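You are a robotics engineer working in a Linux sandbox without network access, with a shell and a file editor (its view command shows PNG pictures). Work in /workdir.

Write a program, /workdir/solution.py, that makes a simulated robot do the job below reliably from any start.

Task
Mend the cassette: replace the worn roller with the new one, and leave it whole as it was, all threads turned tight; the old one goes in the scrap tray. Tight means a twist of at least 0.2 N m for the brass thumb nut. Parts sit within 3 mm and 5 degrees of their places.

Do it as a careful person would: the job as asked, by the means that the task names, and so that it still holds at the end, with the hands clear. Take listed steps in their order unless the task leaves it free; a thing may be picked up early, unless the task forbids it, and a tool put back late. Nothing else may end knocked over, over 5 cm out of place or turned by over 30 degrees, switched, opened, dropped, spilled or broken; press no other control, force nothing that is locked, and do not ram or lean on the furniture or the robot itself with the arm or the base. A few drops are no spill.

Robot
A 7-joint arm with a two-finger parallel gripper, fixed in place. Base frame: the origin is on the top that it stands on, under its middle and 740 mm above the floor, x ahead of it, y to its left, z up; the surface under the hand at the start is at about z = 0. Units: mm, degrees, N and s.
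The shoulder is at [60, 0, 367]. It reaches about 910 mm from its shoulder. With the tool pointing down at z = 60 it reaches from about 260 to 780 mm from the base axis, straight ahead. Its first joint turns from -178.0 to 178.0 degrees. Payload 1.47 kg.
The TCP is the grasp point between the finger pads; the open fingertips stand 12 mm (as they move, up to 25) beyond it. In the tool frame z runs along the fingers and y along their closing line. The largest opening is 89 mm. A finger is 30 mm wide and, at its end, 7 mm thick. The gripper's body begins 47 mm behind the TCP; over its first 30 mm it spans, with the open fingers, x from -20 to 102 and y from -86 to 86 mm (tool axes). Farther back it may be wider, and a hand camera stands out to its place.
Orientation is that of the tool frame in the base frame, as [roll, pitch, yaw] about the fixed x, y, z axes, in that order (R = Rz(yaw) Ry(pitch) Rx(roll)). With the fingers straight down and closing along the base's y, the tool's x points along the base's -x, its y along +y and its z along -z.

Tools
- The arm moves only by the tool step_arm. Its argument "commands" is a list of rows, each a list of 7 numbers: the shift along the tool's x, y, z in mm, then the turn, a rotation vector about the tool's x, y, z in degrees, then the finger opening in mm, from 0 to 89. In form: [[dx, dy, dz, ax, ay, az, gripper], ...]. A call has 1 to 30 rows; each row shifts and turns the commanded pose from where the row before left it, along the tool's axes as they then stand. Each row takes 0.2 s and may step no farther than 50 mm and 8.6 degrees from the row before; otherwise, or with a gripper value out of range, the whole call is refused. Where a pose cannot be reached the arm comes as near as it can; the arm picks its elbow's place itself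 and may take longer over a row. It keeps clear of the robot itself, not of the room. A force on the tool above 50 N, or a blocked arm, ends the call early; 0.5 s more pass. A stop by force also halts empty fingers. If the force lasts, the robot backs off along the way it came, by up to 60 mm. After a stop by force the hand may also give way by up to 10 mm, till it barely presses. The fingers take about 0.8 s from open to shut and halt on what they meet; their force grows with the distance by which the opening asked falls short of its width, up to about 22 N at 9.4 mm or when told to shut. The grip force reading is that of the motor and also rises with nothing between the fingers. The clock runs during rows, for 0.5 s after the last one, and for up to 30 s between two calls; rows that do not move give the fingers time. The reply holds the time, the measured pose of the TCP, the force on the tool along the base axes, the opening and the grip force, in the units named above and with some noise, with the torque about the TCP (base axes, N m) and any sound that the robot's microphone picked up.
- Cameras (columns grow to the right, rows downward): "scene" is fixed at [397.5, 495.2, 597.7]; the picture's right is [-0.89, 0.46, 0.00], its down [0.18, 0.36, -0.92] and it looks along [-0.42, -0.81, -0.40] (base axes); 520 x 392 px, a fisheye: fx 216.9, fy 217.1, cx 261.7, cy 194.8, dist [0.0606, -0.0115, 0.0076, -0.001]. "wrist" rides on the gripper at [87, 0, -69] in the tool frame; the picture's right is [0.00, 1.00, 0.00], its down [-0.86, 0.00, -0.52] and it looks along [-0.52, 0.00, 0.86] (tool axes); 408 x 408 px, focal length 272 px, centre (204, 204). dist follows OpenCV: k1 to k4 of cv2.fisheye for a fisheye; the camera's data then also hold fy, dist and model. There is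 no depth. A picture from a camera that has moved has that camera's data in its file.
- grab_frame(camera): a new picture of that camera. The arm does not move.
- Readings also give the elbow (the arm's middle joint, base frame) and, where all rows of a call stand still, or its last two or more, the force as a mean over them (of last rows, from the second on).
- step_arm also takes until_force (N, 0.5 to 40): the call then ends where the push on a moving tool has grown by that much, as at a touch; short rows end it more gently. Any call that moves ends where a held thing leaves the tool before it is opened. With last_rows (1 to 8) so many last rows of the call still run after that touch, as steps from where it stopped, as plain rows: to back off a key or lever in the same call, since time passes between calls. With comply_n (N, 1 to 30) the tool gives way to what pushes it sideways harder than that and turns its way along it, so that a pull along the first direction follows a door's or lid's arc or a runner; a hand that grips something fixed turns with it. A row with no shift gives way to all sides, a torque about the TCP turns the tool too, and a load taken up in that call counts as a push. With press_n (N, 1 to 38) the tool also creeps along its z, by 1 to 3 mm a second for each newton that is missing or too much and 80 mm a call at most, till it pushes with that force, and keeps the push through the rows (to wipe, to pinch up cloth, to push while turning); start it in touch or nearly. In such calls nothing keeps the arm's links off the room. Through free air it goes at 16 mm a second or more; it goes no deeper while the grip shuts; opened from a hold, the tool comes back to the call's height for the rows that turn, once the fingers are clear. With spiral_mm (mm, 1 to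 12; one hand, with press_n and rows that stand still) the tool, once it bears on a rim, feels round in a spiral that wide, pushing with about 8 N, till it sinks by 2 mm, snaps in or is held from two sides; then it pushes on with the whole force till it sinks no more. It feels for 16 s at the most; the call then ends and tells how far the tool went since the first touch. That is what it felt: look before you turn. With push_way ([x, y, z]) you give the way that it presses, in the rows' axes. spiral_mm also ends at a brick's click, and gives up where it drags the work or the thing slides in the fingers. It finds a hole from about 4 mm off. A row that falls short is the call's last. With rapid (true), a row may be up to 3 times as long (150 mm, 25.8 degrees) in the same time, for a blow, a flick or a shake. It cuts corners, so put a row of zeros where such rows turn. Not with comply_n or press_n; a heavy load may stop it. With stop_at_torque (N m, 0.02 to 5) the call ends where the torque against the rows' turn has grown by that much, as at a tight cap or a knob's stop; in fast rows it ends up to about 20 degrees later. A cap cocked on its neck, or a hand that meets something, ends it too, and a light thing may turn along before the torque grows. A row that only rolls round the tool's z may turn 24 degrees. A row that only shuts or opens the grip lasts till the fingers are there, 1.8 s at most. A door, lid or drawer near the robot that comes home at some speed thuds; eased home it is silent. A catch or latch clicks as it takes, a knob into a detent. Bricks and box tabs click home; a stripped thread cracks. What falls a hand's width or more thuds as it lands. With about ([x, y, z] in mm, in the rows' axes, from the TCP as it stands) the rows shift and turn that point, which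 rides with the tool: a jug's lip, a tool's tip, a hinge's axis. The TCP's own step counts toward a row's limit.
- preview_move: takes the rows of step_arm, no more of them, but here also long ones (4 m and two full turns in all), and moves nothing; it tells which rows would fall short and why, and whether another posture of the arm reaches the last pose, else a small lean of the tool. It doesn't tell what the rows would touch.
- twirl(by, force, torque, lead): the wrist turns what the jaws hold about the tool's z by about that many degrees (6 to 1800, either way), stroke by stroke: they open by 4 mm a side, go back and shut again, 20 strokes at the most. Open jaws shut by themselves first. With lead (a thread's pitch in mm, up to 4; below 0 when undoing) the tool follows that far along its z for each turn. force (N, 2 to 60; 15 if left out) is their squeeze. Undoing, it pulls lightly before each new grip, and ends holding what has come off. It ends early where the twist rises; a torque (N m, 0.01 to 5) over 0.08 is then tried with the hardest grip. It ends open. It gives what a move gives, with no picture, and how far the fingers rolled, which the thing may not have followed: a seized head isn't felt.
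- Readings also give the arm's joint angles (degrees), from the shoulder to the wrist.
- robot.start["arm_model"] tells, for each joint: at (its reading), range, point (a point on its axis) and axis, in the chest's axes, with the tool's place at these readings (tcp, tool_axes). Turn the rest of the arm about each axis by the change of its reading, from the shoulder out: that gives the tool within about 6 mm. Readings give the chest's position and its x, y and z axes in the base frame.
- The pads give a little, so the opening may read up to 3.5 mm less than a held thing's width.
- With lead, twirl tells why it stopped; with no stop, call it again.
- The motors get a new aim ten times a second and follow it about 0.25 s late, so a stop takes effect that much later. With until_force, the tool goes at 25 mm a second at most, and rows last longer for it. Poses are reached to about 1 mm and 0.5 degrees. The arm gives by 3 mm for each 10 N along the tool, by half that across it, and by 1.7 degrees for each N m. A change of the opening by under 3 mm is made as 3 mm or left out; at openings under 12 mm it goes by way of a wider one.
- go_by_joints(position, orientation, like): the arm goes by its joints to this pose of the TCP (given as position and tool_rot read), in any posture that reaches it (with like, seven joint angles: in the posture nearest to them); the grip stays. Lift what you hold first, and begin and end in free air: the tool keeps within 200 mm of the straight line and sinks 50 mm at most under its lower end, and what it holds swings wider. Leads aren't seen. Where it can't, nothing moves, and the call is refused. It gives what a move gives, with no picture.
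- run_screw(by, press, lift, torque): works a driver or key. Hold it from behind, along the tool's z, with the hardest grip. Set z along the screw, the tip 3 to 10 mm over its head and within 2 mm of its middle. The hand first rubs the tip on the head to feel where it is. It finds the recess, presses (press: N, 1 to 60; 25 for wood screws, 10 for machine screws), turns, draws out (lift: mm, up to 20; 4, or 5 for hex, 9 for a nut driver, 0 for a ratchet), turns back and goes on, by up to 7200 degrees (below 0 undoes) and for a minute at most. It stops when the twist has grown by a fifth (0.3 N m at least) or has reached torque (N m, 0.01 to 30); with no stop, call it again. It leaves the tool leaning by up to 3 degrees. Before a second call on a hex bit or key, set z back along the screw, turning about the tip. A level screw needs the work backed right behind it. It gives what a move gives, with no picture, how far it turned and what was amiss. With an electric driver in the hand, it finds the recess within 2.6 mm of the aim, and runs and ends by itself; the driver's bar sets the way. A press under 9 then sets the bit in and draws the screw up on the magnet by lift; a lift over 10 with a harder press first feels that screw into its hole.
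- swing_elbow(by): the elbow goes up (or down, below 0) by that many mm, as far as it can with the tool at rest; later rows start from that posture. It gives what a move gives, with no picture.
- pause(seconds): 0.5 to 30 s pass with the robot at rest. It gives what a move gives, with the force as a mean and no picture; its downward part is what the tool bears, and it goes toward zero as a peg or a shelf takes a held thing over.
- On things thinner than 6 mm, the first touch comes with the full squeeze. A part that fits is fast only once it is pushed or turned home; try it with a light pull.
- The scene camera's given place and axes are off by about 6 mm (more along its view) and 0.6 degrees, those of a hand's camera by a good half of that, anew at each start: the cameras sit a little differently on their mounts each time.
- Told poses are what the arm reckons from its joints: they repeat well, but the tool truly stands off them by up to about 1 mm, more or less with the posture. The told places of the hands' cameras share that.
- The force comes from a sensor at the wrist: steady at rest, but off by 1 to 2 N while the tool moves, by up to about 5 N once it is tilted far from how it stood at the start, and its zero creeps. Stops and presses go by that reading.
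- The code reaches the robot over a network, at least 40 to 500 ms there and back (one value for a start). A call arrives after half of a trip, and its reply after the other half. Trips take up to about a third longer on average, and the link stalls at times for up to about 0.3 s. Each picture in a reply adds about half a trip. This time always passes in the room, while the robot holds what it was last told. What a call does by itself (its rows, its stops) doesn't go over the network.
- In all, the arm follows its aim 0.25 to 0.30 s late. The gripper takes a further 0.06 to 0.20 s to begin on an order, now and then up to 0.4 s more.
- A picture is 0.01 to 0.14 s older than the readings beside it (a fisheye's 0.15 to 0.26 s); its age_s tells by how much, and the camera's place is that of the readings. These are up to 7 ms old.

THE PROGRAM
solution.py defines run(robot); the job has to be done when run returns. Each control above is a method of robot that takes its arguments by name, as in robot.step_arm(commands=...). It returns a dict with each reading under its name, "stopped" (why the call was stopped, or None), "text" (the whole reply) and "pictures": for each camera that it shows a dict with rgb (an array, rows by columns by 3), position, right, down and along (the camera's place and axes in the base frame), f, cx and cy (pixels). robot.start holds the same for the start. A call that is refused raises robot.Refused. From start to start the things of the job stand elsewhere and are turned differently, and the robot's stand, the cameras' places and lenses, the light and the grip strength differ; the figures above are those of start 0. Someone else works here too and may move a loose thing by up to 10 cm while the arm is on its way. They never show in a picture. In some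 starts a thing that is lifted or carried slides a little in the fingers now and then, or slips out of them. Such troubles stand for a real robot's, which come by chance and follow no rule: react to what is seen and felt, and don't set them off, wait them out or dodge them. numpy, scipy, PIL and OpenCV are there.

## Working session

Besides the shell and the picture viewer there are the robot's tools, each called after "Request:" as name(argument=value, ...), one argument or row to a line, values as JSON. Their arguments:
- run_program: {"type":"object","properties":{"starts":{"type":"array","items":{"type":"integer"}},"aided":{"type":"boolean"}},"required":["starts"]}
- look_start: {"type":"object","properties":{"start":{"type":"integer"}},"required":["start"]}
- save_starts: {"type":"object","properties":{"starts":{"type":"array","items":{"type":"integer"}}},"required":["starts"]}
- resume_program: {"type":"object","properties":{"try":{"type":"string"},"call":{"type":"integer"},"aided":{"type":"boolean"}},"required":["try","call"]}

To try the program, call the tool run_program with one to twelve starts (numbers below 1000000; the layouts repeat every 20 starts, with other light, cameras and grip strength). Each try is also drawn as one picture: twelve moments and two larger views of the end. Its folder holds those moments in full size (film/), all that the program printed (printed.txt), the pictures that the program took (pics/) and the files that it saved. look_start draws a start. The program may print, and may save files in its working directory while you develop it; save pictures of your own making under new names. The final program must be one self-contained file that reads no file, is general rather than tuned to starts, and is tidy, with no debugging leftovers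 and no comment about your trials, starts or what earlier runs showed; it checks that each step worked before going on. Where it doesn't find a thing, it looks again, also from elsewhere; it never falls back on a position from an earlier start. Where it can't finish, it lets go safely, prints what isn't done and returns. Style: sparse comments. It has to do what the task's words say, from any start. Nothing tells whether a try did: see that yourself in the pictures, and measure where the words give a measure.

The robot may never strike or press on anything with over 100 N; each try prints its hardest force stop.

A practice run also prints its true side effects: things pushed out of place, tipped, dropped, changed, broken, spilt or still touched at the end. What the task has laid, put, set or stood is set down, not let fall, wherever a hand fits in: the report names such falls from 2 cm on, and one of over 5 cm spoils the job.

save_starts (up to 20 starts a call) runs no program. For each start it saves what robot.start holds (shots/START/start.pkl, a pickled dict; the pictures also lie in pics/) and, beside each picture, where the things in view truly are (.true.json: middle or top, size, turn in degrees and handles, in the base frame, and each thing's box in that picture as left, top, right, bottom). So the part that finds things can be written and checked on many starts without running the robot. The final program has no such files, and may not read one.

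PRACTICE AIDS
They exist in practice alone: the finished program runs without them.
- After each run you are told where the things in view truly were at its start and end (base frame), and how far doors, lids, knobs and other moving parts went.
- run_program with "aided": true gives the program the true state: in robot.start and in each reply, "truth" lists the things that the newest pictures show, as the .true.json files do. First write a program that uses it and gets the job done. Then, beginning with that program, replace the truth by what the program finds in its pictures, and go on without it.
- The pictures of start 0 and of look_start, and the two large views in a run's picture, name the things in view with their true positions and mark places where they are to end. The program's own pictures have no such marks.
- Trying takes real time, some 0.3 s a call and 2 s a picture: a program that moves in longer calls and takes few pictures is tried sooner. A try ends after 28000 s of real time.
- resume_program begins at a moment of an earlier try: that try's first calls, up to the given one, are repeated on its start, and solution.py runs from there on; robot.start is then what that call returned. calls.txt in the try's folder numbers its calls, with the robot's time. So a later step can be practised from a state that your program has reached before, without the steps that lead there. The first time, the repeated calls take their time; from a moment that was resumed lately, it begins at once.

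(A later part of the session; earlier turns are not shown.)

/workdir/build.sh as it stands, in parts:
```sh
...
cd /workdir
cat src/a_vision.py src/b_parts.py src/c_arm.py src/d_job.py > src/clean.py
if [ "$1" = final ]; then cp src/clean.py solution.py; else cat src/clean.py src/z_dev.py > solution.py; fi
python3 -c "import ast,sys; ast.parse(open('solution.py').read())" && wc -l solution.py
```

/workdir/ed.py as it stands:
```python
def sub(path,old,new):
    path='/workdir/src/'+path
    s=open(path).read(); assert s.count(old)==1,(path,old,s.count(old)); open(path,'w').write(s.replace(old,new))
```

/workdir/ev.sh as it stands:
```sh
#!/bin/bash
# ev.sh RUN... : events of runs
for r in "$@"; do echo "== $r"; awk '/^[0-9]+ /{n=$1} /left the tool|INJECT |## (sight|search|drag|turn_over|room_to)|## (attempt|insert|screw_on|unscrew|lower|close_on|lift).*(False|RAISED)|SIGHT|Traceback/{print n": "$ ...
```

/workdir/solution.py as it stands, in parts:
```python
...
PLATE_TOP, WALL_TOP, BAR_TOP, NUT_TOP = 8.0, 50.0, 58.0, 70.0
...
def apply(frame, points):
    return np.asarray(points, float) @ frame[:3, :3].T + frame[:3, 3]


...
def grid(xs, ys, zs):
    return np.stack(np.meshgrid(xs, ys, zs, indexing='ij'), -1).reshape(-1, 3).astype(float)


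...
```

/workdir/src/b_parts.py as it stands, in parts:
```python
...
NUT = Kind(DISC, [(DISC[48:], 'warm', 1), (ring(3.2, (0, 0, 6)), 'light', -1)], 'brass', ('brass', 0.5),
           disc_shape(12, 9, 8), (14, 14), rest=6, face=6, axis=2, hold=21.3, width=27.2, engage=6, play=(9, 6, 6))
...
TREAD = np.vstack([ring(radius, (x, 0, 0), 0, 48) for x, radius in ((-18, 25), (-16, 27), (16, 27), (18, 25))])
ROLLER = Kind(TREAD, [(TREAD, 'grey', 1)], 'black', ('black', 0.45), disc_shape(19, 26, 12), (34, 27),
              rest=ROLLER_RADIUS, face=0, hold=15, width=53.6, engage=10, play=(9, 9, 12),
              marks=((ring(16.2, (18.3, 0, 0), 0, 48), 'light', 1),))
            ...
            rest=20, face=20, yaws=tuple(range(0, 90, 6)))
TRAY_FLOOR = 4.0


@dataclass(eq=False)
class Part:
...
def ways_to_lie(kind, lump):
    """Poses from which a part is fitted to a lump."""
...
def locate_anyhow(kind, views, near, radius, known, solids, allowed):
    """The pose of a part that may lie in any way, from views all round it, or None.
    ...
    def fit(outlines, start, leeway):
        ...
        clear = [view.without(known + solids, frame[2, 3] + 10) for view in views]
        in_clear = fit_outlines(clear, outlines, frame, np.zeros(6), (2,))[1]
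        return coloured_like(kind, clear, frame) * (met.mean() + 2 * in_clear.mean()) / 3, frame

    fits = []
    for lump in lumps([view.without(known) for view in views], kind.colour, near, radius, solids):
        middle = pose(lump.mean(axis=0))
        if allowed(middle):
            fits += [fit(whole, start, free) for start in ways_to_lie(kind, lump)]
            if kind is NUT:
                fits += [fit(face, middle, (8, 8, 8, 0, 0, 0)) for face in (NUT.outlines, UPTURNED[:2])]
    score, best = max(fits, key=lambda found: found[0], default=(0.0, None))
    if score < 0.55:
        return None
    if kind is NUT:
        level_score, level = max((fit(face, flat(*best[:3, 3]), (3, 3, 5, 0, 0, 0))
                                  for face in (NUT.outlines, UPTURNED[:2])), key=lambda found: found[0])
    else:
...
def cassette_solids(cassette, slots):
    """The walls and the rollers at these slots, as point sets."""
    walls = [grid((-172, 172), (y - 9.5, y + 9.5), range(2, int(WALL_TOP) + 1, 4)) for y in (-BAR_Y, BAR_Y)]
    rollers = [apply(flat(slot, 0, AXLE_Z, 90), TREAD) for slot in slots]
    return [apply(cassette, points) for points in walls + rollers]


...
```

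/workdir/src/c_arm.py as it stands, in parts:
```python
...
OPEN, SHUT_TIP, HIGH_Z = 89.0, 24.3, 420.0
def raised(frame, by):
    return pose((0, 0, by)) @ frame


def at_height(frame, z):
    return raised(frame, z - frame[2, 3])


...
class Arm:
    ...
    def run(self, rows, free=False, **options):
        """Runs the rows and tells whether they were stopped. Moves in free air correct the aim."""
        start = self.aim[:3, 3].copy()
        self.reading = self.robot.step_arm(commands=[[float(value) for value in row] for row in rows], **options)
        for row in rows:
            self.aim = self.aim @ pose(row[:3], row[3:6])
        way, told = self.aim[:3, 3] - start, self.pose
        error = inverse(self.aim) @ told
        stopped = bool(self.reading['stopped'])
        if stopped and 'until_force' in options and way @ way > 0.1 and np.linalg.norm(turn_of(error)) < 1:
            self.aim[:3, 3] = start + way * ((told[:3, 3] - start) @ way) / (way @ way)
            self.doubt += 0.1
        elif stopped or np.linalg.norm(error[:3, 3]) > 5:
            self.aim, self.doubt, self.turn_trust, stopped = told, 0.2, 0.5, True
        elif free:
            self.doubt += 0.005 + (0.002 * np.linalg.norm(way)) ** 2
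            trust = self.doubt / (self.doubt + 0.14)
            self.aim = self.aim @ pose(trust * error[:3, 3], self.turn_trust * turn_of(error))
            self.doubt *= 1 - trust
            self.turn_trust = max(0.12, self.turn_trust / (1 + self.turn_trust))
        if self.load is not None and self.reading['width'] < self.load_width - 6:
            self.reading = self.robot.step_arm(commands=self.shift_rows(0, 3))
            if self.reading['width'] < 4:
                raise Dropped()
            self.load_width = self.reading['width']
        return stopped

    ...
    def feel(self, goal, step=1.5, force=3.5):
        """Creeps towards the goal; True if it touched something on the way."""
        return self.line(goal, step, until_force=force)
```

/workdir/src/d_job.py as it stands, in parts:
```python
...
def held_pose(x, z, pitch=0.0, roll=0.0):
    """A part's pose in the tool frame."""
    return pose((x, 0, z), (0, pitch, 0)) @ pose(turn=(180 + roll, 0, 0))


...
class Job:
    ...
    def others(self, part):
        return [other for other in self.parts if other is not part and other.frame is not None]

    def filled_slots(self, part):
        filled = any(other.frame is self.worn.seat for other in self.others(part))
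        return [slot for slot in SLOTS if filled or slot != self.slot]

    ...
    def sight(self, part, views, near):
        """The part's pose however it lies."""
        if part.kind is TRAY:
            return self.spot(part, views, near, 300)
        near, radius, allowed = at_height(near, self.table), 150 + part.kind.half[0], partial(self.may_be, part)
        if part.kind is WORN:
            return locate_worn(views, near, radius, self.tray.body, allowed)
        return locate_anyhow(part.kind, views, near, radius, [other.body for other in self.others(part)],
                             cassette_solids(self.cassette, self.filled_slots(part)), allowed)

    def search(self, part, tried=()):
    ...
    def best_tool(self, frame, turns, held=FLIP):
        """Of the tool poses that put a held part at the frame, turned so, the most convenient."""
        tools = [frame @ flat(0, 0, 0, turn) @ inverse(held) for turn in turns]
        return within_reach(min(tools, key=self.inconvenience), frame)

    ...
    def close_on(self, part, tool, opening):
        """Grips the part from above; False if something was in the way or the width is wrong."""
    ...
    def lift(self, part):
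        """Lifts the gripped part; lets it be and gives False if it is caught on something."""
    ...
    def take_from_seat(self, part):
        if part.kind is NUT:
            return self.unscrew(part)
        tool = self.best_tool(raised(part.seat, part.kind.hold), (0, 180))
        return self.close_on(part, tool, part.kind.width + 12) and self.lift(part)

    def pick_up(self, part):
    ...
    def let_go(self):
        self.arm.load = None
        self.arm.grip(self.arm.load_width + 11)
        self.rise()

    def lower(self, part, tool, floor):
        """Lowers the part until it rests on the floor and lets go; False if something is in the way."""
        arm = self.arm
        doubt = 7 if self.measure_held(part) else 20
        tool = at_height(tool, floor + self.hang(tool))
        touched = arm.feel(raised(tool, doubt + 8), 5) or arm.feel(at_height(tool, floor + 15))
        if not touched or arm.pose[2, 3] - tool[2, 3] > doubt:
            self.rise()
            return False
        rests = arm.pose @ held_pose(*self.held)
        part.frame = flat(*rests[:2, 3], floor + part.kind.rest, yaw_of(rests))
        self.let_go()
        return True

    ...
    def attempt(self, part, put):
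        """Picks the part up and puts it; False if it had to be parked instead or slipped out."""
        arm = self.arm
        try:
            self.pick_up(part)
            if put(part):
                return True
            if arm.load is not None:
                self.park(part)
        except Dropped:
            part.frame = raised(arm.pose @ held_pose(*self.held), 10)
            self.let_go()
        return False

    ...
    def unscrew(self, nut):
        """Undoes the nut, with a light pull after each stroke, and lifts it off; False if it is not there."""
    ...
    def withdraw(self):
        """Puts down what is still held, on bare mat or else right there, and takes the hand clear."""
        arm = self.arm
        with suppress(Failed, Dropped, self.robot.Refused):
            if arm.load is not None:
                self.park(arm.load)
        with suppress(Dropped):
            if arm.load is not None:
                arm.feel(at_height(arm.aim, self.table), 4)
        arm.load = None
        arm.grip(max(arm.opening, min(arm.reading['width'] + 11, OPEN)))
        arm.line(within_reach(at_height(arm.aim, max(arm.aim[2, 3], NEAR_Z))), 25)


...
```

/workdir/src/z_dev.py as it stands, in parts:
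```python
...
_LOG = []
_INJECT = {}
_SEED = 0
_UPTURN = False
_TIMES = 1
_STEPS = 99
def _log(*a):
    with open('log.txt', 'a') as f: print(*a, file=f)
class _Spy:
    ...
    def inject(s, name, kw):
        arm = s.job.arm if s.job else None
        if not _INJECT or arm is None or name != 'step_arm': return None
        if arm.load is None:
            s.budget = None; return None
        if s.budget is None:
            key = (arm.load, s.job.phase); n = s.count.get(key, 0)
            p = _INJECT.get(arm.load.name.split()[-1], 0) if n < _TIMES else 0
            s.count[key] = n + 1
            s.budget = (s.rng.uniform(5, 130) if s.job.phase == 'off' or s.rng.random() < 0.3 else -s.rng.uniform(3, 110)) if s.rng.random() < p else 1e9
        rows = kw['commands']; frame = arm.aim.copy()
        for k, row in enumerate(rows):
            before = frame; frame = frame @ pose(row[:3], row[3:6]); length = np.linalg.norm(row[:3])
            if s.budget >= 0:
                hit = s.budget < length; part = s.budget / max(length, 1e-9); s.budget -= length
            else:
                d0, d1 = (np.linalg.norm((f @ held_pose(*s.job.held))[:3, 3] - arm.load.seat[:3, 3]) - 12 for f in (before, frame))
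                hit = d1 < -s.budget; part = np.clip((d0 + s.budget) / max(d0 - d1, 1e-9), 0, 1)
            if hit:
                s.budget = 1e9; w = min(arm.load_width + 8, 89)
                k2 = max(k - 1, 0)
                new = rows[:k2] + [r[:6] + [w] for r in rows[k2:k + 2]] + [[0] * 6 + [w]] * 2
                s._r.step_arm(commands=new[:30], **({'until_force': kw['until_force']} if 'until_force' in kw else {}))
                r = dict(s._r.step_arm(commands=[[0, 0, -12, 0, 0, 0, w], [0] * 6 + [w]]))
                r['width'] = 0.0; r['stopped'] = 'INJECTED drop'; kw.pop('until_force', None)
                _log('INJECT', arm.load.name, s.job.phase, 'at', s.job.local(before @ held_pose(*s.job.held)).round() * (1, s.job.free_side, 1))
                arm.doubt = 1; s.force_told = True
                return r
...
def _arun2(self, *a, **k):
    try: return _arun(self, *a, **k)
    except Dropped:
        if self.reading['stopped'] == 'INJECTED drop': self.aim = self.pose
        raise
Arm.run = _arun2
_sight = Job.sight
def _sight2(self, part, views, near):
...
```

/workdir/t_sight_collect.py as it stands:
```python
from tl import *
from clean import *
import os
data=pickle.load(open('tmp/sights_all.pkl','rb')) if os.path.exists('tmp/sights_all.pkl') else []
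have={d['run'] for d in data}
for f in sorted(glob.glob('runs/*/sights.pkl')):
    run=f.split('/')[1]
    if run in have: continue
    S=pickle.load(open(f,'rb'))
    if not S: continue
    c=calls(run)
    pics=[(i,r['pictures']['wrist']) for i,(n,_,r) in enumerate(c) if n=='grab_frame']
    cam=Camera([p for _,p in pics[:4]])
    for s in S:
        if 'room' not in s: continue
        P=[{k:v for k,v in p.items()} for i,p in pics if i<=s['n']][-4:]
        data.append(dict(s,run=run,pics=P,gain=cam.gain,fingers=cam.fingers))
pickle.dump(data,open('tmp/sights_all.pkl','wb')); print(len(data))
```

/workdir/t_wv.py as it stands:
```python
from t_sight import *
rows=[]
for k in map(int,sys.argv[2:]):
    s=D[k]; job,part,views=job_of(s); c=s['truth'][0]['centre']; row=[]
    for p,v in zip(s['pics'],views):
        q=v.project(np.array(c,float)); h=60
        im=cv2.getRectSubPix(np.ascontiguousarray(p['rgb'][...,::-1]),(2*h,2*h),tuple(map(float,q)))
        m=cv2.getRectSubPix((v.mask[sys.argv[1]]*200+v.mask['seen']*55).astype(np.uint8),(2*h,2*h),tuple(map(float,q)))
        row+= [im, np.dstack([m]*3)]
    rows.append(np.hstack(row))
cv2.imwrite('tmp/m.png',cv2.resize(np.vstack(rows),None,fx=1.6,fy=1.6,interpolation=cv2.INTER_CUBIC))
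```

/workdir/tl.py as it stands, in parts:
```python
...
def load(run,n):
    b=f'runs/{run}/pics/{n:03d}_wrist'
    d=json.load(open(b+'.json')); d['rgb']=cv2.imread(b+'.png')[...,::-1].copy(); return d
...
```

Request:
run_program(
  starts=[218,238,230,239,222,225],
  aided=true,
)

```text
start 218: the program ran to its end; ended at 846 s after 439 calls; force stops 0; side effects: none; picture: runs/029_start218/film.png
truly, at the start (base frame, mm): roller middle [220.0, 280.0, 44.0], turned 0.0 degrees; roller middle [300.0, 280.0, 44.0], turned 0.0 degrees; roller middle [716.0, 113.0, 27.0], turned -158.0 degrees; roller middle [500.0, 280.0, 44.0], turned 0.0 degrees; keeper bar middle [360.0, 248.0, 54.0], turned 0.0 degrees; keeper bar middle [360.0, 312.0, 54.0], turned 0.0 degrees; brass thumb nut middle [360.0, 248.0, 64.0], turned 0.0 degrees; brass thumb nut middle [360.0, 312.0, 64.0], turned 0.0 degrees; worn roller middle [420.0, 280.0, 44.0], turned 0.0 degrees; scrap tray top [60.0, 260.0, 4.0], turned 0.0 degrees
truly, at the end (base frame, mm): roller middle [220.0, 280.0, 44.0], turned 0.0 degrees; roller middle [300.0, 280.0, 44.0], turned 0.0 degrees; roller middle [420.0, 280.0, 44.0], turned 0.0 degrees; roller middle [500.0, 280.0, 44.0], turned 0.0 degrees; keeper bar middle [400.0, 50.0, 4.0], turned 0.0 degrees; keeper bar middle [385.0, 99.0, 4.0], turned -1.0 degrees; brass thumb nut middle [366.0, 154.0, 6.0], turned -118.0 degrees; brass thumb nut middle [426.0, 122.0, 6.0], turned -111.0 degrees; worn roller middle [58.0, 262.0, 34.0], turned 24.0 degrees; scrap tray top [60.0, 260.0, 4.0], turned 0.0 degrees; roller stand middle [650.0, 240.0, 20.0], turned 0.0 degrees; leaflet middle [241.0, 493.0, 133.0], turned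 -8.0 degrees; scrap tray middle [60.0, 260.0, 20.0], turned 0.0 degrees
Done. Twists: 0.00 and 0.00 N m.

start 238: the program ran to its end; ended at 673 s after 388 calls; force stops 0; side effects: cassette worn on the floor; picture: runs/029_start238/film.png
truly, at the start (base frame, mm): roller middle [220.0, 280.0, 44.0], turned 0.0 degrees; roller middle [300.0, 280.0, 44.0], turned 0.0 degrees; roller middle [716.0, 113.0, 27.0], turned -158.0 degrees; roller middle [500.0, 280.0, 44.0], turned 0.0 degrees; keeper bar middle [360.0, 248.0, 54.0], turned 0.0 degrees; keeper bar middle [360.0, 312.0, 54.0], turned 0.0 degrees; brass thumb nut middle [360.0, 248.0, 64.0], turned 0.0 degrees; brass thumb nut middle [360.0, 312.0, 64.0], turned 0.0 degrees; worn roller middle [420.0, 280.0, 44.0], turned 0.0 degrees; scrap tray top [60.0, 260.0, 4.0], turned 0.0 degrees; leaflet middle [241.0, 493.0, 133.0], turned -8.0 degrees; roller stand middle [650.0, 240.0, 20.0], turned 0.0 degrees
truly, at the end (base frame, mm): roller middle [220.0, 280.0, 44.0], turned 0.0 degrees; roller middle [300.0, 280.0, 44.0], turned 0.0 degrees; roller middle [716.0, 113.0, 27.0], turned -158.0 degrees; roller middle [500.0, 280.0, 44.0], turned 0.0 degrees; keeper bar middle [399.0, 48.0, 4.0], turned -1.0 degrees; keeper bar middle [386.0, 106.0, 4.0], turned 2.0 degrees; brass thumb nut middle [366.0, 155.0, 6.0], turned -108.0 degrees; brass thumb nut middle [426.0, 155.0, 6.0], turned -125.0 degrees; worn roller middle [1858.0, -1042.0, -713.0], turned 156.0 degrees; scrap tray top [60.0, 260.0, 4.0], turned 0.0 degrees; scrap tray middle [60.0, 260.0, 20.0], turned 0.0 degrees; leaflet middle [241.0, 493.0, 133.0], turned -8.0 degrees
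Stopped: the worn roller was not found. Not done: put the worn roller in the tray; put in the new roller; rest.

start 230: the program ran to its end; ended at 541 s after 301 calls; force stops 0; side effects: none; picture: runs/029_start230/film.png
truly, at the start (base frame, mm): roller middle [220.0, 330.0, 44.0], turned 0.0 degrees; roller middle [300.0, 330.0, 44.0], turned 0.0 degrees; roller middle [658.0, 433.0, 27.0], turned 95.0 degrees; roller middle [500.0, 330.0, 44.0], turned 0.0 degrees; keeper bar middle [360.0, 298.0, 54.0], turned 0.0 degrees; keeper bar middle [360.0, 362.0, 54.0], turned 0.0 degrees; brass thumb nut middle [360.0, 298.0, 64.0], turned 0.0 degrees; brass thumb nut middle [360.0, 362.0, 64.0], turned 0.0 degrees; worn roller middle [420.0, 330.0, 44.0], turned 0.0 degrees; scrap tray top [60.0, 310.0, 4.0], turned 0.0 degrees; scrap tray middle [60.0, 310.0, 20.0], turned 0.0 degrees; leaflet middle [405.0, 574.0, 133.0], turned 9.0 degrees
truly, at the end (base frame, mm): roller middle [220.0, 330.0, 44.0], turned 0.0 degrees; roller middle [300.0, 330.0, 44.0], turned 0.0 degrees; roller middle [420.0, 329.0, 44.0], turned 180.0 degrees; roller middle [500.0, 330.0, 44.0], turned 0.0 degrees; keeper bar middle [385.0, 101.0, 4.0], turned 0.0 degrees; keeper bar middle [365.0, 151.0, 4.0], turned 0.0 degrees; brass thumb nut middle [361.0, 205.0, 6.0], turned -137.0 degrees; brass thumb nut middle [421.0, 205.0, 6.0], turned -146.0 degrees; worn roller middle [60.0, 311.0, 31.0], turned 180.0 degrees; scrap tray top [60.0, 310.0, 4.0], turned 0.0 degrees; leaflet middle [405.0, 574.0, 133.0], turned 9.0 degrees; roller stand middle [650.0, 290.0, 20.0], turned 0.0 degrees; scrap tray middle [60.0, 310.0, 20.0], turned 0.0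 degrees
Stopped: the arm could not get where it had to. Not done: put in the new roller; rest.

start 239: the program ran to its end; ended at 670 s after 343 calls; force stops 0; side effects: none; picture: runs/029_start239/film.png
truly, at the start (base frame, mm): roller middle [230.0, -270.0, 44.0], turned -90.0 degrees; roller middle [230.0, -350.0, 44.0], turned -90.0 degrees; roller middle [11.0, -494.0, 27.0], turned -145.0 degrees; roller middle [230.0, -550.0, 44.0], turned -90.0 degrees; keeper bar middle [198.0, -410.0, 54.0], turned -90.0 degrees; keeper bar middle [262.0, -410.0, 54.0], turned -90.0 degrees; brass thumb nut middle [198.0, -410.0, 64.0], turned -90.0 degrees; brass thumb nut middle [262.0, -410.0, 64.0], turned -90.0 degrees; worn roller middle [230.0, -470.0, 44.0], turned -90.0 degrees; scrap tray top [210.0, -110.0, 4.0], turned -90.0 degrees; leaflet middle [499.0, -323.0, 133.0], turned -84.0 degrees; roller stand middle [190.0, -700.0, 20.0], turned -90.0 degrees; scrap tray middle [210.0, -110.0, 20.0], turned -90.0 degrees
truly, at the end (base frame, mm): roller middle [230.0, -270.0, 44.0], turned -90.0 degrees; roller middle [230.0, -350.0, 44.0], turned -90.0 degrees; roller middle [231.0, -470.0, 44.0], turned -90.0 degrees; roller middle [230.0, -550.0, 44.0], turned -90.0 degrees; keeper bar middle [110.0, -680.0, 4.0], turned -90.0 degrees; keeper bar middle [-75.0, -415.0, 4.0], turned -90.0 degrees; brass thumb nut middle [104.0, -411.0, 6.0], turned 148.0 degrees; brass thumb nut middle [103.0, -471.0, 6.0], turned 137.0 degrees; roller stand middle [190.0, -700.0, 20.0], turned -90.0 degrees; leaflet middle [499.0, -323.0, 133.0], turned -84.0 degrees
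Stopped: the arm could not get where it had to. Not done: put in the new roller; rest.

start 222: the program ran to its end; ended at 640 s after 379 calls; force stops 0; side effects: none; picture: runs/029_start222/film.png
truly, at the start (base frame, mm): roller middle [537.0, 283.0, 44.0], turned -135.0 degrees; roller middle [481.0, 226.0, 44.0], turned -135.0 degrees; roller middle [417.0, -76.0, 27.0], turned 37.0 degrees; roller middle [339.0, 85.0, 44.0], turned -135.0 degrees; keeper bar middle [416.0, 206.0, 54.0], turned -135.0 degrees; keeper bar middle [461.0, 161.0, 54.0], turned -135.0 degrees; brass thumb nut middle [416.0, 206.0, 64.0], turned -135.0 degrees; brass thumb nut middle [461.0, 161.0, 64.0], turned -135.0 degrees; worn roller middle [396.0, 141.0, 44.0], turned -135.0 degrees; scrap tray top [636.0, 410.0, 4.0], turned -135.0 degrees; leaflet middle [652.0, 30.0, 133.0], turned -131.0 degrees; roller stand middle [205.0, 7.0, 20.0], turned -135.0 degrees; scrap tray middle [636.0, 410.0, 20.0], turned -135.0 degrees
truly, at the end (base frame, mm): roller middle [537.0, 283.0, 44.0], turned -135.0 degrees; roller middle [481.0, 226.0, 44.0], turned -135.0 degrees; roller middle [396.0, 142.0, 44.0], turned -135.0 degrees; roller middle [339.0, 85.0, 44.0], turned -135.0 degrees; keeper bar middle [283.0, 354.0, 4.0], turned -135.0 degrees; keeper bar middle [311.0, 311.0, 4.0], turned -135.0 degrees; brass thumb nut middle [350.0, 273.0, 6.0], turned -75.0 degrees; brass thumb nut middle [391.0, 315.0, 6.0], turned -2.0 degrees; worn roller middle [636.0, 409.0, 34.0], turned -162.0 degrees; scrap tray top [637.0, 410.0, 4.0], turned -135.0 degrees; roller stand middle [205.0, 7.0, 20.0], turned -135.0 degrees; leaflet middle [659.0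, 25.0, 133.0], turned -129.0 degrees; scrap tray middle [637.0, 410.0, 20.0], turned -135.0 degrees
Done. Twists: 0.00 and 0.00 N m.

start 225: the program ran to its end; ended at 994 s after 710 calls; force stops 0; side effects: none; picture: runs/029_start225/film.png
truly, at the start (base frame, mm): roller middle [280.0, 480.0, 44.0], turned -90.0 degrees; roller middle [280.0, 400.0, 44.0], turned -90.0 degrees; roller middle [380.0, 356.0, 27.0], turned 173.0 degrees; roller middle [280.0, 200.0, 44.0], turned -90.0 degrees; keeper bar middle [248.0, 340.0, 54.0], turned -90.0 degrees; keeper bar middle [312.0, 340.0, 54.0], turned -90.0 degrees; brass thumb nut middle [248.0, 340.0, 64.0], turned -90.0 degrees; brass thumb nut middle [312.0, 340.0, 64.0], turned -90.0 degrees; worn roller middle [280.0, 280.0, 44.0], turned -90.0 degrees; scrap tray top [260.0, 640.0, 4.0], turned -90.0 degrees; leaflet middle [580.0, 364.0, 133.0], turned -88.0 degrees; roller stand middle [240.0, 50.0, 20.0], turned -90.0 degrees
truly, at the end (base frame, mm): roller middle [280.0, 480.0, 44.0], turned -90.0 degrees; roller middle [280.0, 400.0, 44.0], turned -90.0 degrees; roller middle [280.0, 280.0, 44.0], turned -90.0 degrees; roller middle [280.0, 200.0, 44.0], turned -90.0 degrees; keeper bar middle [50.0, 417.0, 4.0], turned -90.0 degrees; keeper bar middle [100.0, 415.0, 4.0], turned -90.0 degrees; brass thumb nut middle [154.0, 370.0, 6.0], turned -24.0 degrees; brass thumb nut middle [153.0, 430.0, 6.0], turned 31.0 degrees; worn roller middle [257.0, 640.0, 31.0], turned 0.0 degrees; scrap tray top [260.0, 640.0, 4.0], turned -90.0 degrees; scrap tray middle [260.0, 640.0, 20.0], turned -90.0 degrees
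Stopped: the new roller was not found. Not done: put in the new roller; rest.
```

```bash
cd /workdir && W=135 ./ev.sh 029_start218 029_start230 029_start239 029_start222 | grep -v "## sight\|## attempt" | sed 's/held (.*//' ; W=135 ./ev.sh 029_start238 029_start225 | grep -v "## sight\|## attempt" | sed 's/held (.*//' | awk '!/err None/ || ++n<6'
```

```text
== 029_start218
124: 124 t286 feel<lower<park 14 [424.8, 154.3, 78.0] [179.7, 0.1, -60.3] LEFT
125:   ## lower (thumb nut) RAISED Dropped()
138: SIGHT 138 thumb nut truth [([64.0, 125.0, 5.0], -134, 0)] err [0.4, -0.0, 0.0]
194: INJECT worn roller off at [60. 71. 87.]
212: SIGHT 212 worn roller truth [([63.0, 107.0, 26.0], 4, 21)] err [1.8, 1.8, 0.5]
220: INJECT worn roller off at [ 65. 107.  87.]
239: SIGHT 239 worn roller truth [([57.0, 77.0, 29.0], 13, 58)] err [1.3, -2.2, 0.8]
246: INJECT worn roller off at [58. 79. 44.]
248:   ## lift (worn roller) RAISED Dropped()
265: SIGHT 265 worn roller truth [([56.0, 80.0, 29.0], 15, 63)] err [-1.7, -1.1, 2.1]
297: INJECT new roller on at [60. 47. 87.]
299:   ## insert (new roller) RAISED Dropped()
312: SIGHT 312 new roller truth [([46.0, 136.0, 29.0], 109, 118)] err None
321:   ## close_on (new roller) -> False 
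332: SIGHT 332 new roller truth [([46.0, 136.0, 29.0], 109, 118)] err None
342: SIGHT 342 new roller truth [([46.0, 136.0, 29.0], 109, 118)] err None
351: SIGHT 351 new roller truth [([46.0, 136.0, 29.0], 109, 118)] err None
360: SIGHT 360 new roller truth [([46.0, 136.0, 29.0], 109, 118)] err None
371: SIGHT 371 new roller truth [([46.0, 136.0, 29.0], 109, 118)] err [0.4, -0.3, 0.4]
371:   ## search (new roller) -> <[406.4 143.7  30.4] y174.9 X[-0.49  0.04  0.87] Z[ 0.67 -0.61  0.41]> 
382: SIGHT 382 new roller truth [([46.0, 136.0, 29.0], 109, 118)] err [0.0, 0.2, 0.5]
388: INJECT new roller on at [ 45. 136.  49.]
390:   ## lift (new roller) RAISED Dropped()
402: SIGHT 402 new roller truth [([45.0, 138.0, 29.0], 107, 121)] err [1.0, -0.2, 0.8]
409:   ## insert (new roller) -> False 
== 029_start230
119:   ## lift (thumb nut) -> False 
177: INJECT worn roller off at [60. -0. 87.]
196: SIGHT 196 worn roller truth [([59.0, -1.0, 43.0], 0, 0)] err [1.1, 0.3, 0.8]
205: INJECT worn roller off at [60. -2. 87.]
223: SIGHT 223 worn roller truth [([59.0, 2.0, 43.0], 0, 0)] err [2.0, 0.2, 1.2]
231: INJECT worn roller off at [60.  0. 58.]
233:   ## lift (worn roller) RAISED Dropped()
250: SIGHT 250 worn roller truth [([60.0, 1.0, 43.0], 0, 17)] err [1.4, -0.3, 1.4]
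287: INJECT new roller on at [60.  0. 75.]
290:   ## insert (new roller) RAISED Failed('the arm could not get where it had to')
292: 292 t533 go<travel<park<withdraw 2 [421.0, 328.5, 110.9] [-180.0, -7.2, 89.8] LEFT
== 029_start239
174: INJECT worn roller off at [-60.  -0.  87.]
195: SIGHT 195 worn roller truth [([-59.0, 0.0, 44.0], 180, 22)] err [0.9, -0.8, 0.8]
204: INJECT worn roller off at [-60.  -1.  72.]
206:   ## lift (worn roller) RAISED Dropped()
223: SIGHT 223 worn roller truth [([-58.0, 0.0, 44.0], 180, 0)] err [-15.9, -1.7, 0.6]
232:   ## drag (worn roller) -> None 
243: SIGHT 243 worn roller truth [([-59.0, -2.0, 44.0], 180, 22)] err [-0.2, -0.8, 0.2]
253: INJECT worn roller off at [-60.  45.  87.]
272: SIGHT 272 worn roller truth [([-70.0, -3.0, 60.0], 145, 69)] err None
280:   ## close_on (worn roller) -> False 
291: SIGHT 291 worn roller truth [([-70.0, -3.0, 60.0], 146, 68)] err [-8.3, -1.9, 14.6]
325: INJECT new roller on at [-60.   0.  87.]
328:   ## insert (new roller) RAISED Failed('the arm could not get where it had to')
330: 330 t661 go<travel<park<withdraw 2 [229.4, -470.1, 108.0] [-179.8, -0.4, 0.0] LEFT
== 029_start222
165: INJECT worn roller off at [-60.  -0.  87.]
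183: SIGHT 183 worn roller truth [([-59.0, 0.0, 44.0], 180, 45)] err [-0.0, -0.3, 1.0]
192: INJECT worn roller off at [-60.  48.  87.]
210: SIGHT 210 worn roller truth [([-60.0, 1.0, 65.0], 137, 65)] err None
220: INJECT worn roller off at [-60.  -0.  87.]
238: SIGHT 238 worn roller truth [([-59.0, -2.0, 60.0], 152, 66)] err None
269: INJECT new roller on at [-60. -95.  87.]
271:   ## insert (new roller) RAISED Dropped()
285: SIGHT 285 new roller truth [([-53.0, -78.0, 27.0], 180, 98)] err [-0.0, 0.7, 0.5]
293: INJECT new roller on at [-52. -78.  27.]
298:   ## lift (new roller) -> False 
308: INJECT new roller on at [-53. -77.  87.]
310:   ## insert (new roller) RAISED Dropped()
323: SIGHT 323 new roller truth [([-54.0, -159.0, 30.0], 92, 86)] err [0.4, -0.5, 0.3]
332: SIGHT 332 new roller truth [([-54.0, -159.0, 30.0], 92, 86)] err [0.3, -0.8, 0.5]
339:   ## insert (new roller) -> False 
== 029_start238
168: INJECT worn roller off at [59. 72. 87.]
187: SIGHT 187 worn roller truth [([47.0, 83.0, 29.0], 8, 63)] err [-0.9, 0.1, 0.7]
195: INJECT worn roller off at [ 46.  83. 111.]
214: SIGHT 214 worn roller truth [([132.0, 209.0, 31.0], 74, 47)] err [1.4, 1.5, 1.1]
224: SIGHT 224 worn roller truth [([132.0, 209.0, 31.0], 74, 47)] err [-0.4, -1.3, 1.0]
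234: INJECT worn roller off at [131. 210. 113.]
254: SIGHT 254 worn roller truth [] err None
264: SIGHT 264 worn roller truth [] err None
273: SIGHT 273 worn roller truth [] err None
282: SIGHT 282 worn roller truth [] err None
292: SIGHT 292 worn roller truth [] err None
384:   ## search (worn roller) RAISED Failed('the worn roller was not found')
== 029_start225
164: INJECT worn roller off at [-60.  47.  87.]
182: SIGHT 182 worn roller truth [([-53.0, 34.0, 76.0], -173, 11)] err [0.6, 0.7, 0.9]
192: SIGHT 192 worn roller truth [([-53.0, 34.0, 76.0], -173, 11)] err [0.3, 0.6, 0.4]
199: INJECT worn roller off at [-52.  33.  83.]
201:   ## lift (worn roller) RAISED Dropped()
226:   ## close_on (worn roller) -> False 
269:   ## search (worn roller) -> <[128.4 267.8  27.5] y89.9> 
285: SIGHT 285 worn roller truth [([-77.0, 149.0, 29.0], -102, 103)] err [1.4, 0.7, 1.0]
293:   ## close_on (worn roller) -> False 
306: SIGHT 306 worn roller truth [([-77.0, 149.0, 29.0], -102, 103)] err [1.0, -1.5, 2.2]
314: INJECT worn roller off at [-79. 148.  49.]
316:   ## lift (worn roller) RAISED Dropped()
333: SIGHT 333 worn roller truth [([-57.0, 125.0, 26.0], -145, 137)] err [1.6, -0.7, 0.4]
364: INJECT new roller on at [-60.   0. 109.]
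366:   ## insert (new roller) RAISED Dropped()
384: INJECT new roller on at [-60.   1.  44.]
389:   ## lift (new roller) -> False 
511:   ## search (new roller) -> <[  63.1 -387.6   27.5] y141.5> 
704:   ## search (new roller) RAISED Failed('the new roller was not found')
```

```bash
cd /workdir && for s in 230 239; do tail -22 runs/029_start$s/log.txt | cut -c1-210 | grep -v PIC; echo; done
```

```text
  ## close_on (new roller) -> True held (0.07,14.64,-7.10,0.00) cpu 0.0
284 t521 go<rise<lift<pick_up 3 [657.7, 427.8, 102.0] [-175.9, -7.1, 5.7] F [0.1, 0.0, -0.6] M 0.02 w 54.5 27.2 j [48, 68, -25, 52, 28, 55, 18] 
  ## lift (new roller) -> True held (0.07,14.64,-7.10,0.00) cpu 0.0
285 t522 go<travel<insert<seat 1 [658.0, 427.4, 123.5] [-176.0, -7.1, 5.7] F [0.1, -0.3, -0.4] M 0.02 w 54.0 28.1 j [49, 67, -28, 53, 30, 57, 17] 
286 t525 go<travel<insert<seat 12 [421.7, 328.5, 124.5] [-179.9, -6.8, 89.9] F [0.1, 0.1, -1.0] M 0.02 w 54.0 27.3 j [53, 21, -12, 127, 20, 27, -65] 
  ## measure_held (new roller) -> True held (-0.74,14.54,-7.10,0.00) cpu 0.3
INJECT new roller on at [60.  0. 75.]
288 t529 go<insert<seat 3 [421.3, 327.3, 85.6] [-180.0, -6.8, 89.8] F [0.1, 0.1, 0.3] M 0.02 w 0.0 0.0 j [50, 27, -8, 127, 23, 22, -68] INJECTED drop
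289 t531 go<insert<seat 3 [421.4, 327.8, 87.2] [-179.9, -6.8, 89.8] F [-0.65, -0.54, 2.15] M 0.0 w 38.9 25.7 j [52, 27, -10, 127, 25, 23, -69] 
290 t532 go<insert<seat 1 [421.9, 327.8, 87.2] [-179.4, -6.8, 89.7] F [-10.6, -10.2, 30.3] M 0.06 w 38.9 26.1 j [52, 27, -9, 126, 25, 23, -69] 
  ## insert (new roller) RAISED Failed('the arm could not get where it had to')
  ## attempt (new roller) RAISED Failed('the arm could not get where it had to')
  ## free_place (new roller) -> <[596.2 189.9  28. ] y-0.1> held (-0.74,14.54,-7.10,0.00) cpu 0.0
  ## measure_held (new roller) -> False held (-0.74,14.54,-7.10,0.00) cpu 0.3
292 t533 go<travel<park<withdraw 2 [421.0, 328.5, 110.9] [-180.0, -7.2, 89.8] F [0.0, -0.2, 0.1] M 0.02 w 13.2 2.2 j [53, 23, -11, 128, 22, 25, -67] stopped in row 2: the held thing left the tool; the commanded
293 t535 go<travel<park<withdraw 3 [421.0, 328.6, 110.9] [-180.0, -7.2, 89.8] F [0.02, 0.03, 0.17] M 0.03 w 0.0 22.8 j [53, 23, -11, 128, 22, 25, -67] 
294 t536 feel<withdraw 28 [421.2, 328.2, 97.3] [180.0, -7.1, 89.8] F [0.2, -0.6, 1.2] M 0.02 w 0.0 23.2 j [52, 25, -9, 127, 24, 23, -68] stopped in row 5: the force on the tool changed by as much as was asked; 
295 t538 feel<withdraw 3 [421.2, 328.3, 97.3] [180.0, -7.2, 89.8] F [0.11, -0.33, 0.65] M 0.02 w 0.0 22.4 j [52, 25, -9, 127, 24, 23, -68] 
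296 t539 grip<withdraw 1 [421.2, 328.3, 97.2] [180.0, -7.2, 89.8] F [0.15, -0.19, 0.39] M 0.02 w 10.8 0.0 j [51, 25, -9, 127, 24, 23, -68] 
297 t540 withdraw 5 [421.0, 328.8, 200.3] [180.0, -7.2, 89.8] F [0.1, -0.3, 0.3] M 0.02 w 10.8 0.1 j [54, 11, -14, 127, 13, 37, -59] 

  ## close_on (new roller) -> True held (0.30,14.60,-0.10,0.00) cpu 0.0
322 t648 go<rise<lift<pick_up 3 [11.0, -494.5, 101.7] [180.0, -0.1, -54.9] F [0.7, 0.2, -1.0] M 0.0 w 53.6 27.5 j [32, -43, -126, 118, -51, 44, -6] 
  ## lift (new roller) -> True held (0.30,14.60,-0.10,0.00) cpu 0.0
323 t650 go<travel<insert<seat 8 [134.7, -470.7, 101.5] [-180.0, 0.0, 0.0] F [0.8, 0.5, -1.0] M -0.01 w 53.6 27.2 j [38, -48, -117, 122, -60, 49, -40] 
324 t652 go<travel<insert<seat 4 [229.1, -470.5, 101.7] [-180.0, 0.1, -0.2] F [0.5, 0.0, -0.8] M 0.01 w 53.6 27.1 j [52, -51, -118, 116, -60, 52, -30] 
  ## measure_held (new roller) -> True held (0.15,14.60,-0.10,0.00) cpu 0.0
INJECT new roller on at [-60.   0.  87.]
326 t656 go<insert<seat 2 [229.8, -470.8, 85.6] [-180.0, 0.0, -0.1] F [0.7, 0.5, 0.4] M 0.01 w 0.0 0.2 j [54, -52, -121, 116, -62, 50, -30] INJECTED drop
327 t658 go<insert<seat 3 [230.4, -470.7, 88.0] [-179.9, 0.0, 0.0] F [-0.44, 2.02, 4.32] M -0.01 w 34.5 27.4 j [54, -52, -120, 116, -61, 50, -30] 
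328 t659 go<insert<seat 1 [230.5, -471.2, 88.0] [-179.5, 0.0, 0.1] F [-9.0, 12.5, 36.0] M -0.05 w 34.5 27.2 j [54, -52, -120, 115, -61, 51, -31] 
  ## insert (new roller) RAISED Failed('the arm could not get where it had to')
  ## attempt (new roller) RAISED Failed('the arm could not get where it had to')
  ## free_place (new roller) -> <[  30.1 -411.    27.3] y90.1> held (0.15,14.60,-0.10,0.00) cpu 0.0
  ## measure_held (new roller) -> False held (0.15,14.60,-0.10,0.00) cpu 0.3
330 t661 go<travel<park<withdraw 2 [229.4, -470.1, 108.0] [-179.8, -0.4, 0.0] F [0.6, 0.4, 0.3] M 0.0 w 14.8 2.6 j [52, -50, -118, 117, -59, 51, -31] stopped in row 2: the held thing left the tool; the commande
331 t662 go<travel<park<withdraw 3 [229.7, -470.1, 108.1] [-179.8, -0.4, 0.1] F [0.66, 0.51, 0.21] M 0.01 w 0.0 22.0 j [52, -50, -118, 117, -59, 52, -32] 
332 t664 feel<withdraw 27 [229.5, -469.9, 95.5] [-179.8, -0.4, 0.1] F [0.9, 0.3, 0.9] M 0.0 w 0.0 22.3 j [53, -51, -119, 116, -60, 51, -31] stopped in row 5: the force on the tool changed by as much as was aske
333 t666 feel<withdraw 3 [229.5, -469.9, 95.5] [-179.8, -0.4, 0.1] F [0.61, 0.36, 0.77] M 0.0 w 0.0 21.6 j [53, -51, -119, 116, -60, 51, -31] 
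334 t667 grip<withdraw 1 [229.4, -469.9, 95.5] [-179.8, -0.4, 0.1] F [0.59, 0.35, 0.58] M -0.01 w 10.8 0.0 j [53, -51, -119, 116, -60, 51, -31] 
335 t669 withdraw 5 [228.4, -469.8, 200.0] [-179.9, -0.4, 0.1] F [0.8, 0.7, 0.3] M 0.0 w 10.8 0.1 j [44, -43, -105, 116, -49, 60, -37] 
```

```bash
cd /workdir && python3 t_sight_collect.py && python3 - <<'E'
from t_sight import *
for k,s in enumerate(D):
    if s['run'].startswith('029') and (s['run'][-3:],s['n']) in (('218',312),('218',332),('218',342),('218',371),('218',402),('222',210),('222',238),('239',272),('239',291),('239',223),('222',323)): print(k,s['run'],s['n'],end='; ')
E
```

```text
400
322 029_start218 312; 323 029_start218 332; 324 029_start218 342; 327 029_start218 371; 329 029_start218 402; 331 029_start222 210; 332 029_start222 238; 334 029_start222 323; 396 029_start239 223; 398 029_start239 272; 399 029_start239 291; 
```

```bash
cd /workdir && python3 t_wv.py black 322 324 329 331 332 398 399
```

```text
(no output)
```

View /workdir/tmp/m.png

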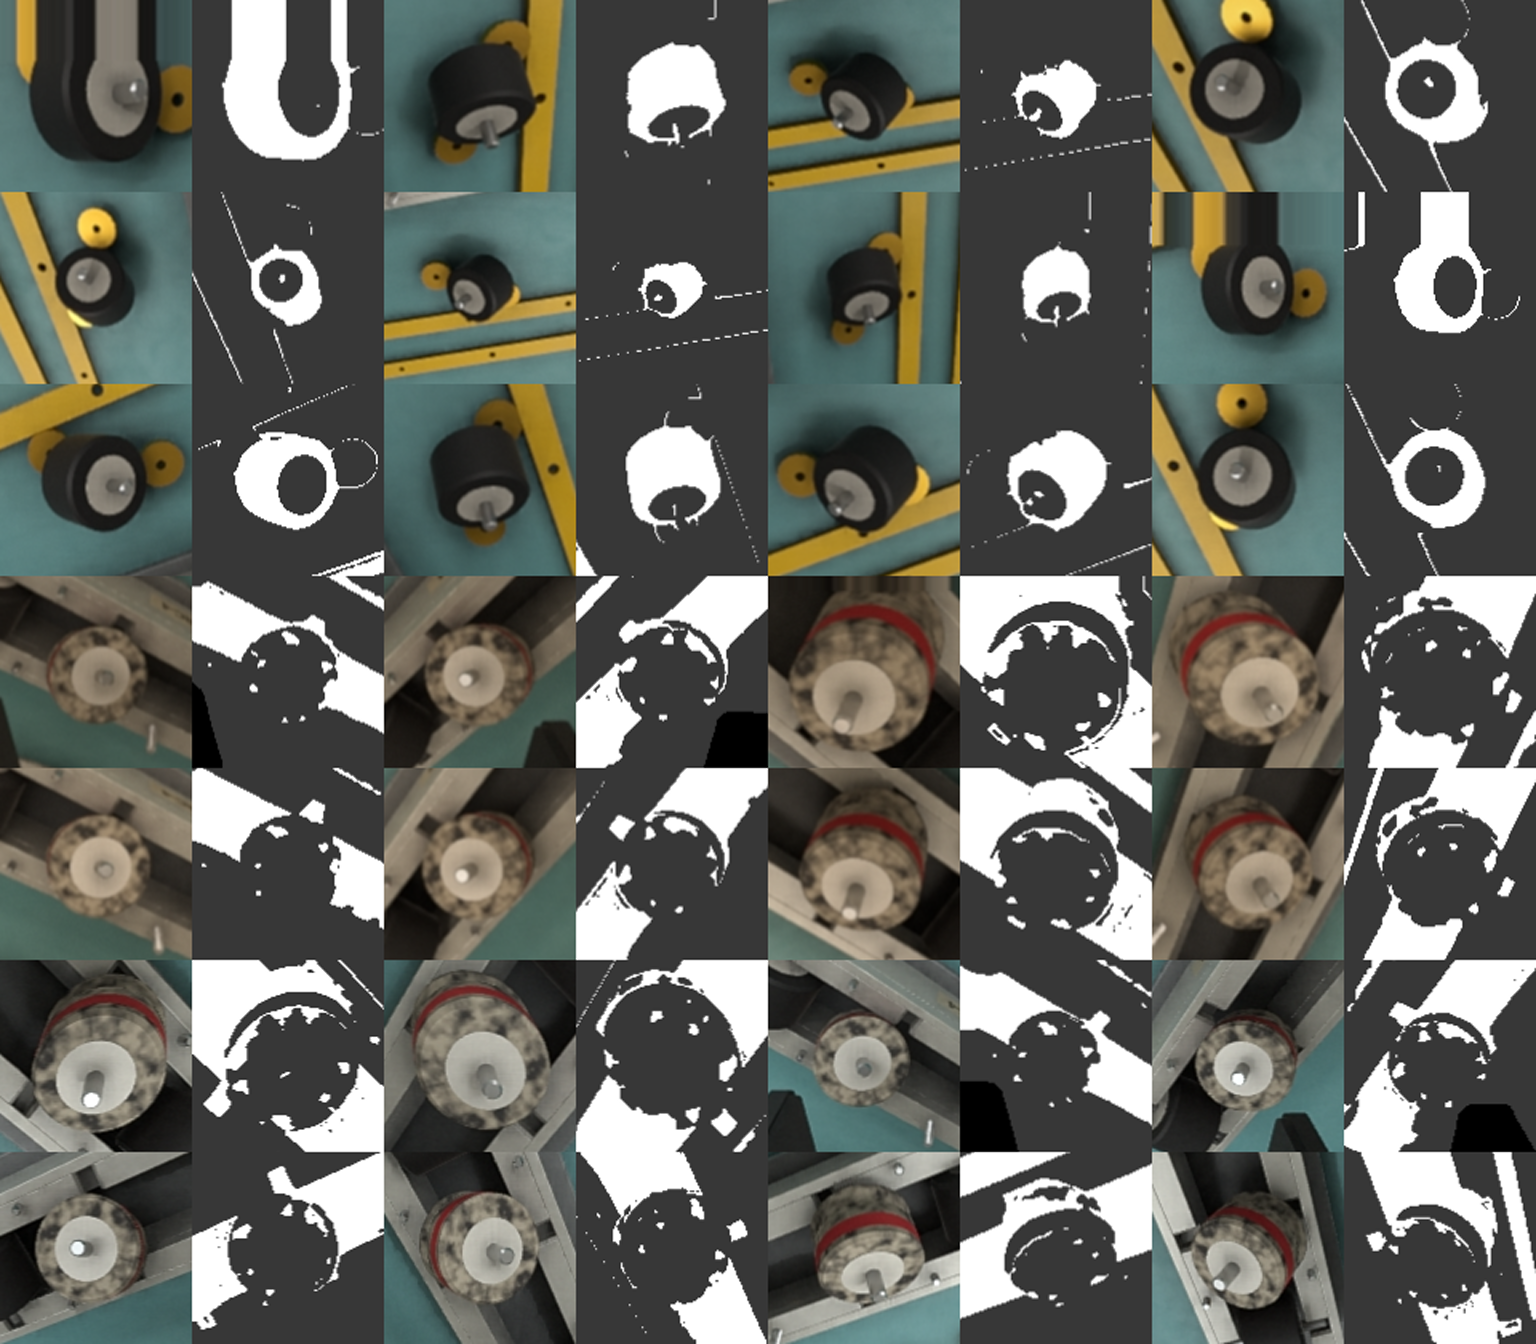

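```bash
cd /workdir && python3 - <<'E'
from ed import sub
sub('c_arm.py','''            if self.reading['width'] < 4:
                raise''','''            if abs(self.reading['width'] - 2 * self.load.kind.rest) > 2.5:
                raise''')
sub('d_job.py','''        except Dropped:
            part.frame = raised(arm.pose @ held_pose(*self.held), 10)
            self.let_go()
''','''        except Dropped:
            self.bring_to_rest()
            part.frame = raised(arm.pose @ held_pose(*self.held), 10)
            self.let_go()
''')
sub('d_job.py','''    def lower(self, part''','''    def bring_to_rest(self):
        """Lowers whatever is still pinched until it touches something."""
        self.arm.load = None
        if self.arm.reading['width'] > 4:
            self.arm.feel(at_height(self.arm.aim, self.table), 4)

    def lower(self, part''')
sub('d_job.py','''        with suppress(Dropped):
            if arm.load is not None:
                arm.feel(at_height(arm.aim, self.table), 4)
        arm.load = None
''','''        if arm.load is not None:
            self.bring_to_rest()
''')
sub('d_job.py','''        if part.kind is NUT:
            return self.unscrew(part)
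        tool = self.best_tool(raised(part.seat, part.kind.hold), (0, 180))
        return self.close_on(part, tool, part.kind.width + 12) and self.lift(part)
''','''        """A roller that is not in its slots may stand on end between the walls."""
        kind = part.kind
        if kind is NUT:
            return self.unscrew(part)
        tool = self.best_tool(raised(part.seat, kind.hold), (0, 180))
        grips = [(tool, kind.width + 12)] + [(raised(tool, 18), OPEN - 4)] * (kind.body is TREAD)
        return any(self.close_on(part, *grip) and self.lift(part) for grip in grips)
''')
sub('d_job.py','''        return locate_anyhow(part.kind, views, near, radius, [other.body for other in self.others(part)],
                             cassette_solids(self.cassette, self.filled_slots(part)), allowed)
''','''        known = [other.body for other in self.others(part)] + [apply(self.cassette, CHANNEL)] * (part.kind is ROLLER)
        solids = cassette_solids(self.cassette, self.filled_slots(part))
        return locate_anyhow(part.kind, views, near, radius, known, solids, allowed)
''')
sub('b_parts.py','''TRAY_FLOOR = 4.0
''','''TRAY_FLOOR = 4.0
CHANNEL = grid((-172, 172), (-24, 24), WALL_TOP)
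''')
sub('b_parts.py','''            fits += [fit(whole, start, free) for start in ways_to_lie(kind, lump)]
''','''            fits += [fit(outlines, start, free) for start in ways_to_lie(kind, lump)
                     for outlines in [whole] + [[(TREAD, 'light', -1)]] * (kind is ROLLER)]
''')
sub('z_dev.py','''-s.rng.uniform(3, 110))''','''-s.rng.uniform(*_RANGE))''')
sub('z_dev.py','''_TIMES = 1
''','''_TIMES = 1
_RANGE = (3, 110)
''')
sub('z_dev.py','''p = _INJECT.get(arm.load.name.split()[-1], 0)''','''p = _INJECT.get(arm.load.name, _INJECT.get(arm.load.name.split()[-1], 0))''')
sub('z_dev.py','''s.rng.uniform(5, 130) if s.job.phase == 'off' or s.rng.random() < 0.3''','''s.rng.uniform(15, 130) if s.job.phase == 'off' or s.rng.random() < 0.3 * (_RANGE[0] < 5)''')
E
./build.sh; python3 t_sight.py "new roller" | cut -c1-120 | grep -v "\[-60. .* 44.\] .*None"
sed -i "s/^_INJECT = {}/_INJECT = {'new roller':1}/; s/^_TIMES = 1/_TIMES = 4/; s/^_STEPS = 99/_STEPS = 5/; s/^_RANGE = .*/_RANGE = (35, 50)/" solution.py
```

```text
1691 solution.py
134 ler [146. 162.  26.] tilt 72 -> err [0.7 0.2 0.5] tilt 0 FLAT cpu 3.6
209 ler [224. 133.  26.] tilt 47 -> None
210 ler [224. 133.  26.] tilt 47 -> None
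211 ler [224. 133.  26.] tilt 47 -> None
213 ler [-167.   96.   26.] tilt 79 -> err [ 0.4 -0.9  0.6] tilt 0 FLAT cpu 3.9
288 ler [60. -1. 43.] tilt 0 -> None
322 ler [  46. -136.   29.] tilt 118 -> err [-0.2  0.6 -0. ] tilt 55  cpu 2.8
323 ler [  46. -136.   29.] tilt 118 -> err [-0.1  0.6  0.2] tilt 55  cpu 2.9
324 ler [  46. -136.   29.] tilt 118 -> err [-0.2  0.7 -0.3] tilt 54  cpu 4.9
325 ler [  46. -136.   29.] tilt 118 -> err [-0.1  0.9 -0.4] tilt 57  cpu 2.0
326 ler [  46. -136.   29.] tilt 118 -> err [-0.2  0.8  0.7] tilt 57  cpu 3.4
327 ler [  46. -136.   29.] tilt 118 -> err [0.2 0.2 0.1] tilt 57  cpu 2.1
328 ler [  46. -136.   29.] tilt 118 -> err [-0.1  0.4  0.3] tilt 55  cpu 4.5
329 ler [  45. -138.   29.] tilt 121 -> err [0.9 0.1 0.4] tilt 56  cpu 3.5
333 ler [-53. -78.  27.] tilt 98 -> err [-0.   0.7  0.5] tilt 0 FLAT cpu 1.6
334 ler [ -54. -159.   30.] tilt 86 -> err [ 0.4 -0.5 -0.4] tilt 56  cpu 2.1
335 ler [ -54. -159.   30.] tilt 86 -> err [ 0.4 -0.6 -0.3] tilt 56  cpu 1.6
345 ler [-59.  -0.  43.] tilt 90 -> None
346 ler [-60.  -0.  43.] tilt 90 -> None
347 ler [-60.  -0.  43.] tilt 90 -> None
348 ler [-60.  -0.  43.] tilt 90 -> None
349 ler [-60.  -0.  43.] tilt 90 -> None
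350 ler [-60.  -0.  43.] tilt 90 -> None
351 ler [-60.  -0.  43.] tilt 90 -> None
352 ler [-60.  -0.  43.] tilt 90 -> None
353 ler [-60.  -0.  43.] tilt 90 -> None
354 ler [-60.  -0.  43.] tilt 90 -> None
355 ler [-60.  -0.  43.] tilt 90 -> None
356 ler [-60.  -0.  43.] tilt 90 -> None
357 ler [-60.  -0.  43.] tilt 90 -> None
358 ler [-60.  -0.  43.] tilt 90 -> None
359 ler [-60.  -0.  43.] tilt 90 -> None
360 ler [-60.  -0.  43.] tilt 90 -> None
361 ler [-60.  -0.  43.] tilt 90 -> None
362 ler [-60.  -0.  43.] tilt 90 -> None
363 ler [-60.  -0.  43.] tilt 90 -> None
364 ler [-60.  -0.  43.] tilt 90 -> None
365 ler [-60.  -0.  43.] tilt 90 -> None
366 ler [-60.  -0.  43.] tilt 90 -> None
367 ler [-60.  -0.  43.] tilt 90 -> None
368 ler [-60.  -0.  43.] tilt 90 -> None
369 ler [-60.  -0.  43.] tilt 90 -> None
370 ler [-60.  -0.  43.] tilt 90 -> None
371 ler [-60.  -0.  43.] tilt 90 -> None
372 ler [-60.  -0.  43.] tilt 90 -> None
373 ler [-60.  -0.  43.] tilt 90 -> None
374 ler [-60.  -0.  43.] tilt 90 -> None
```

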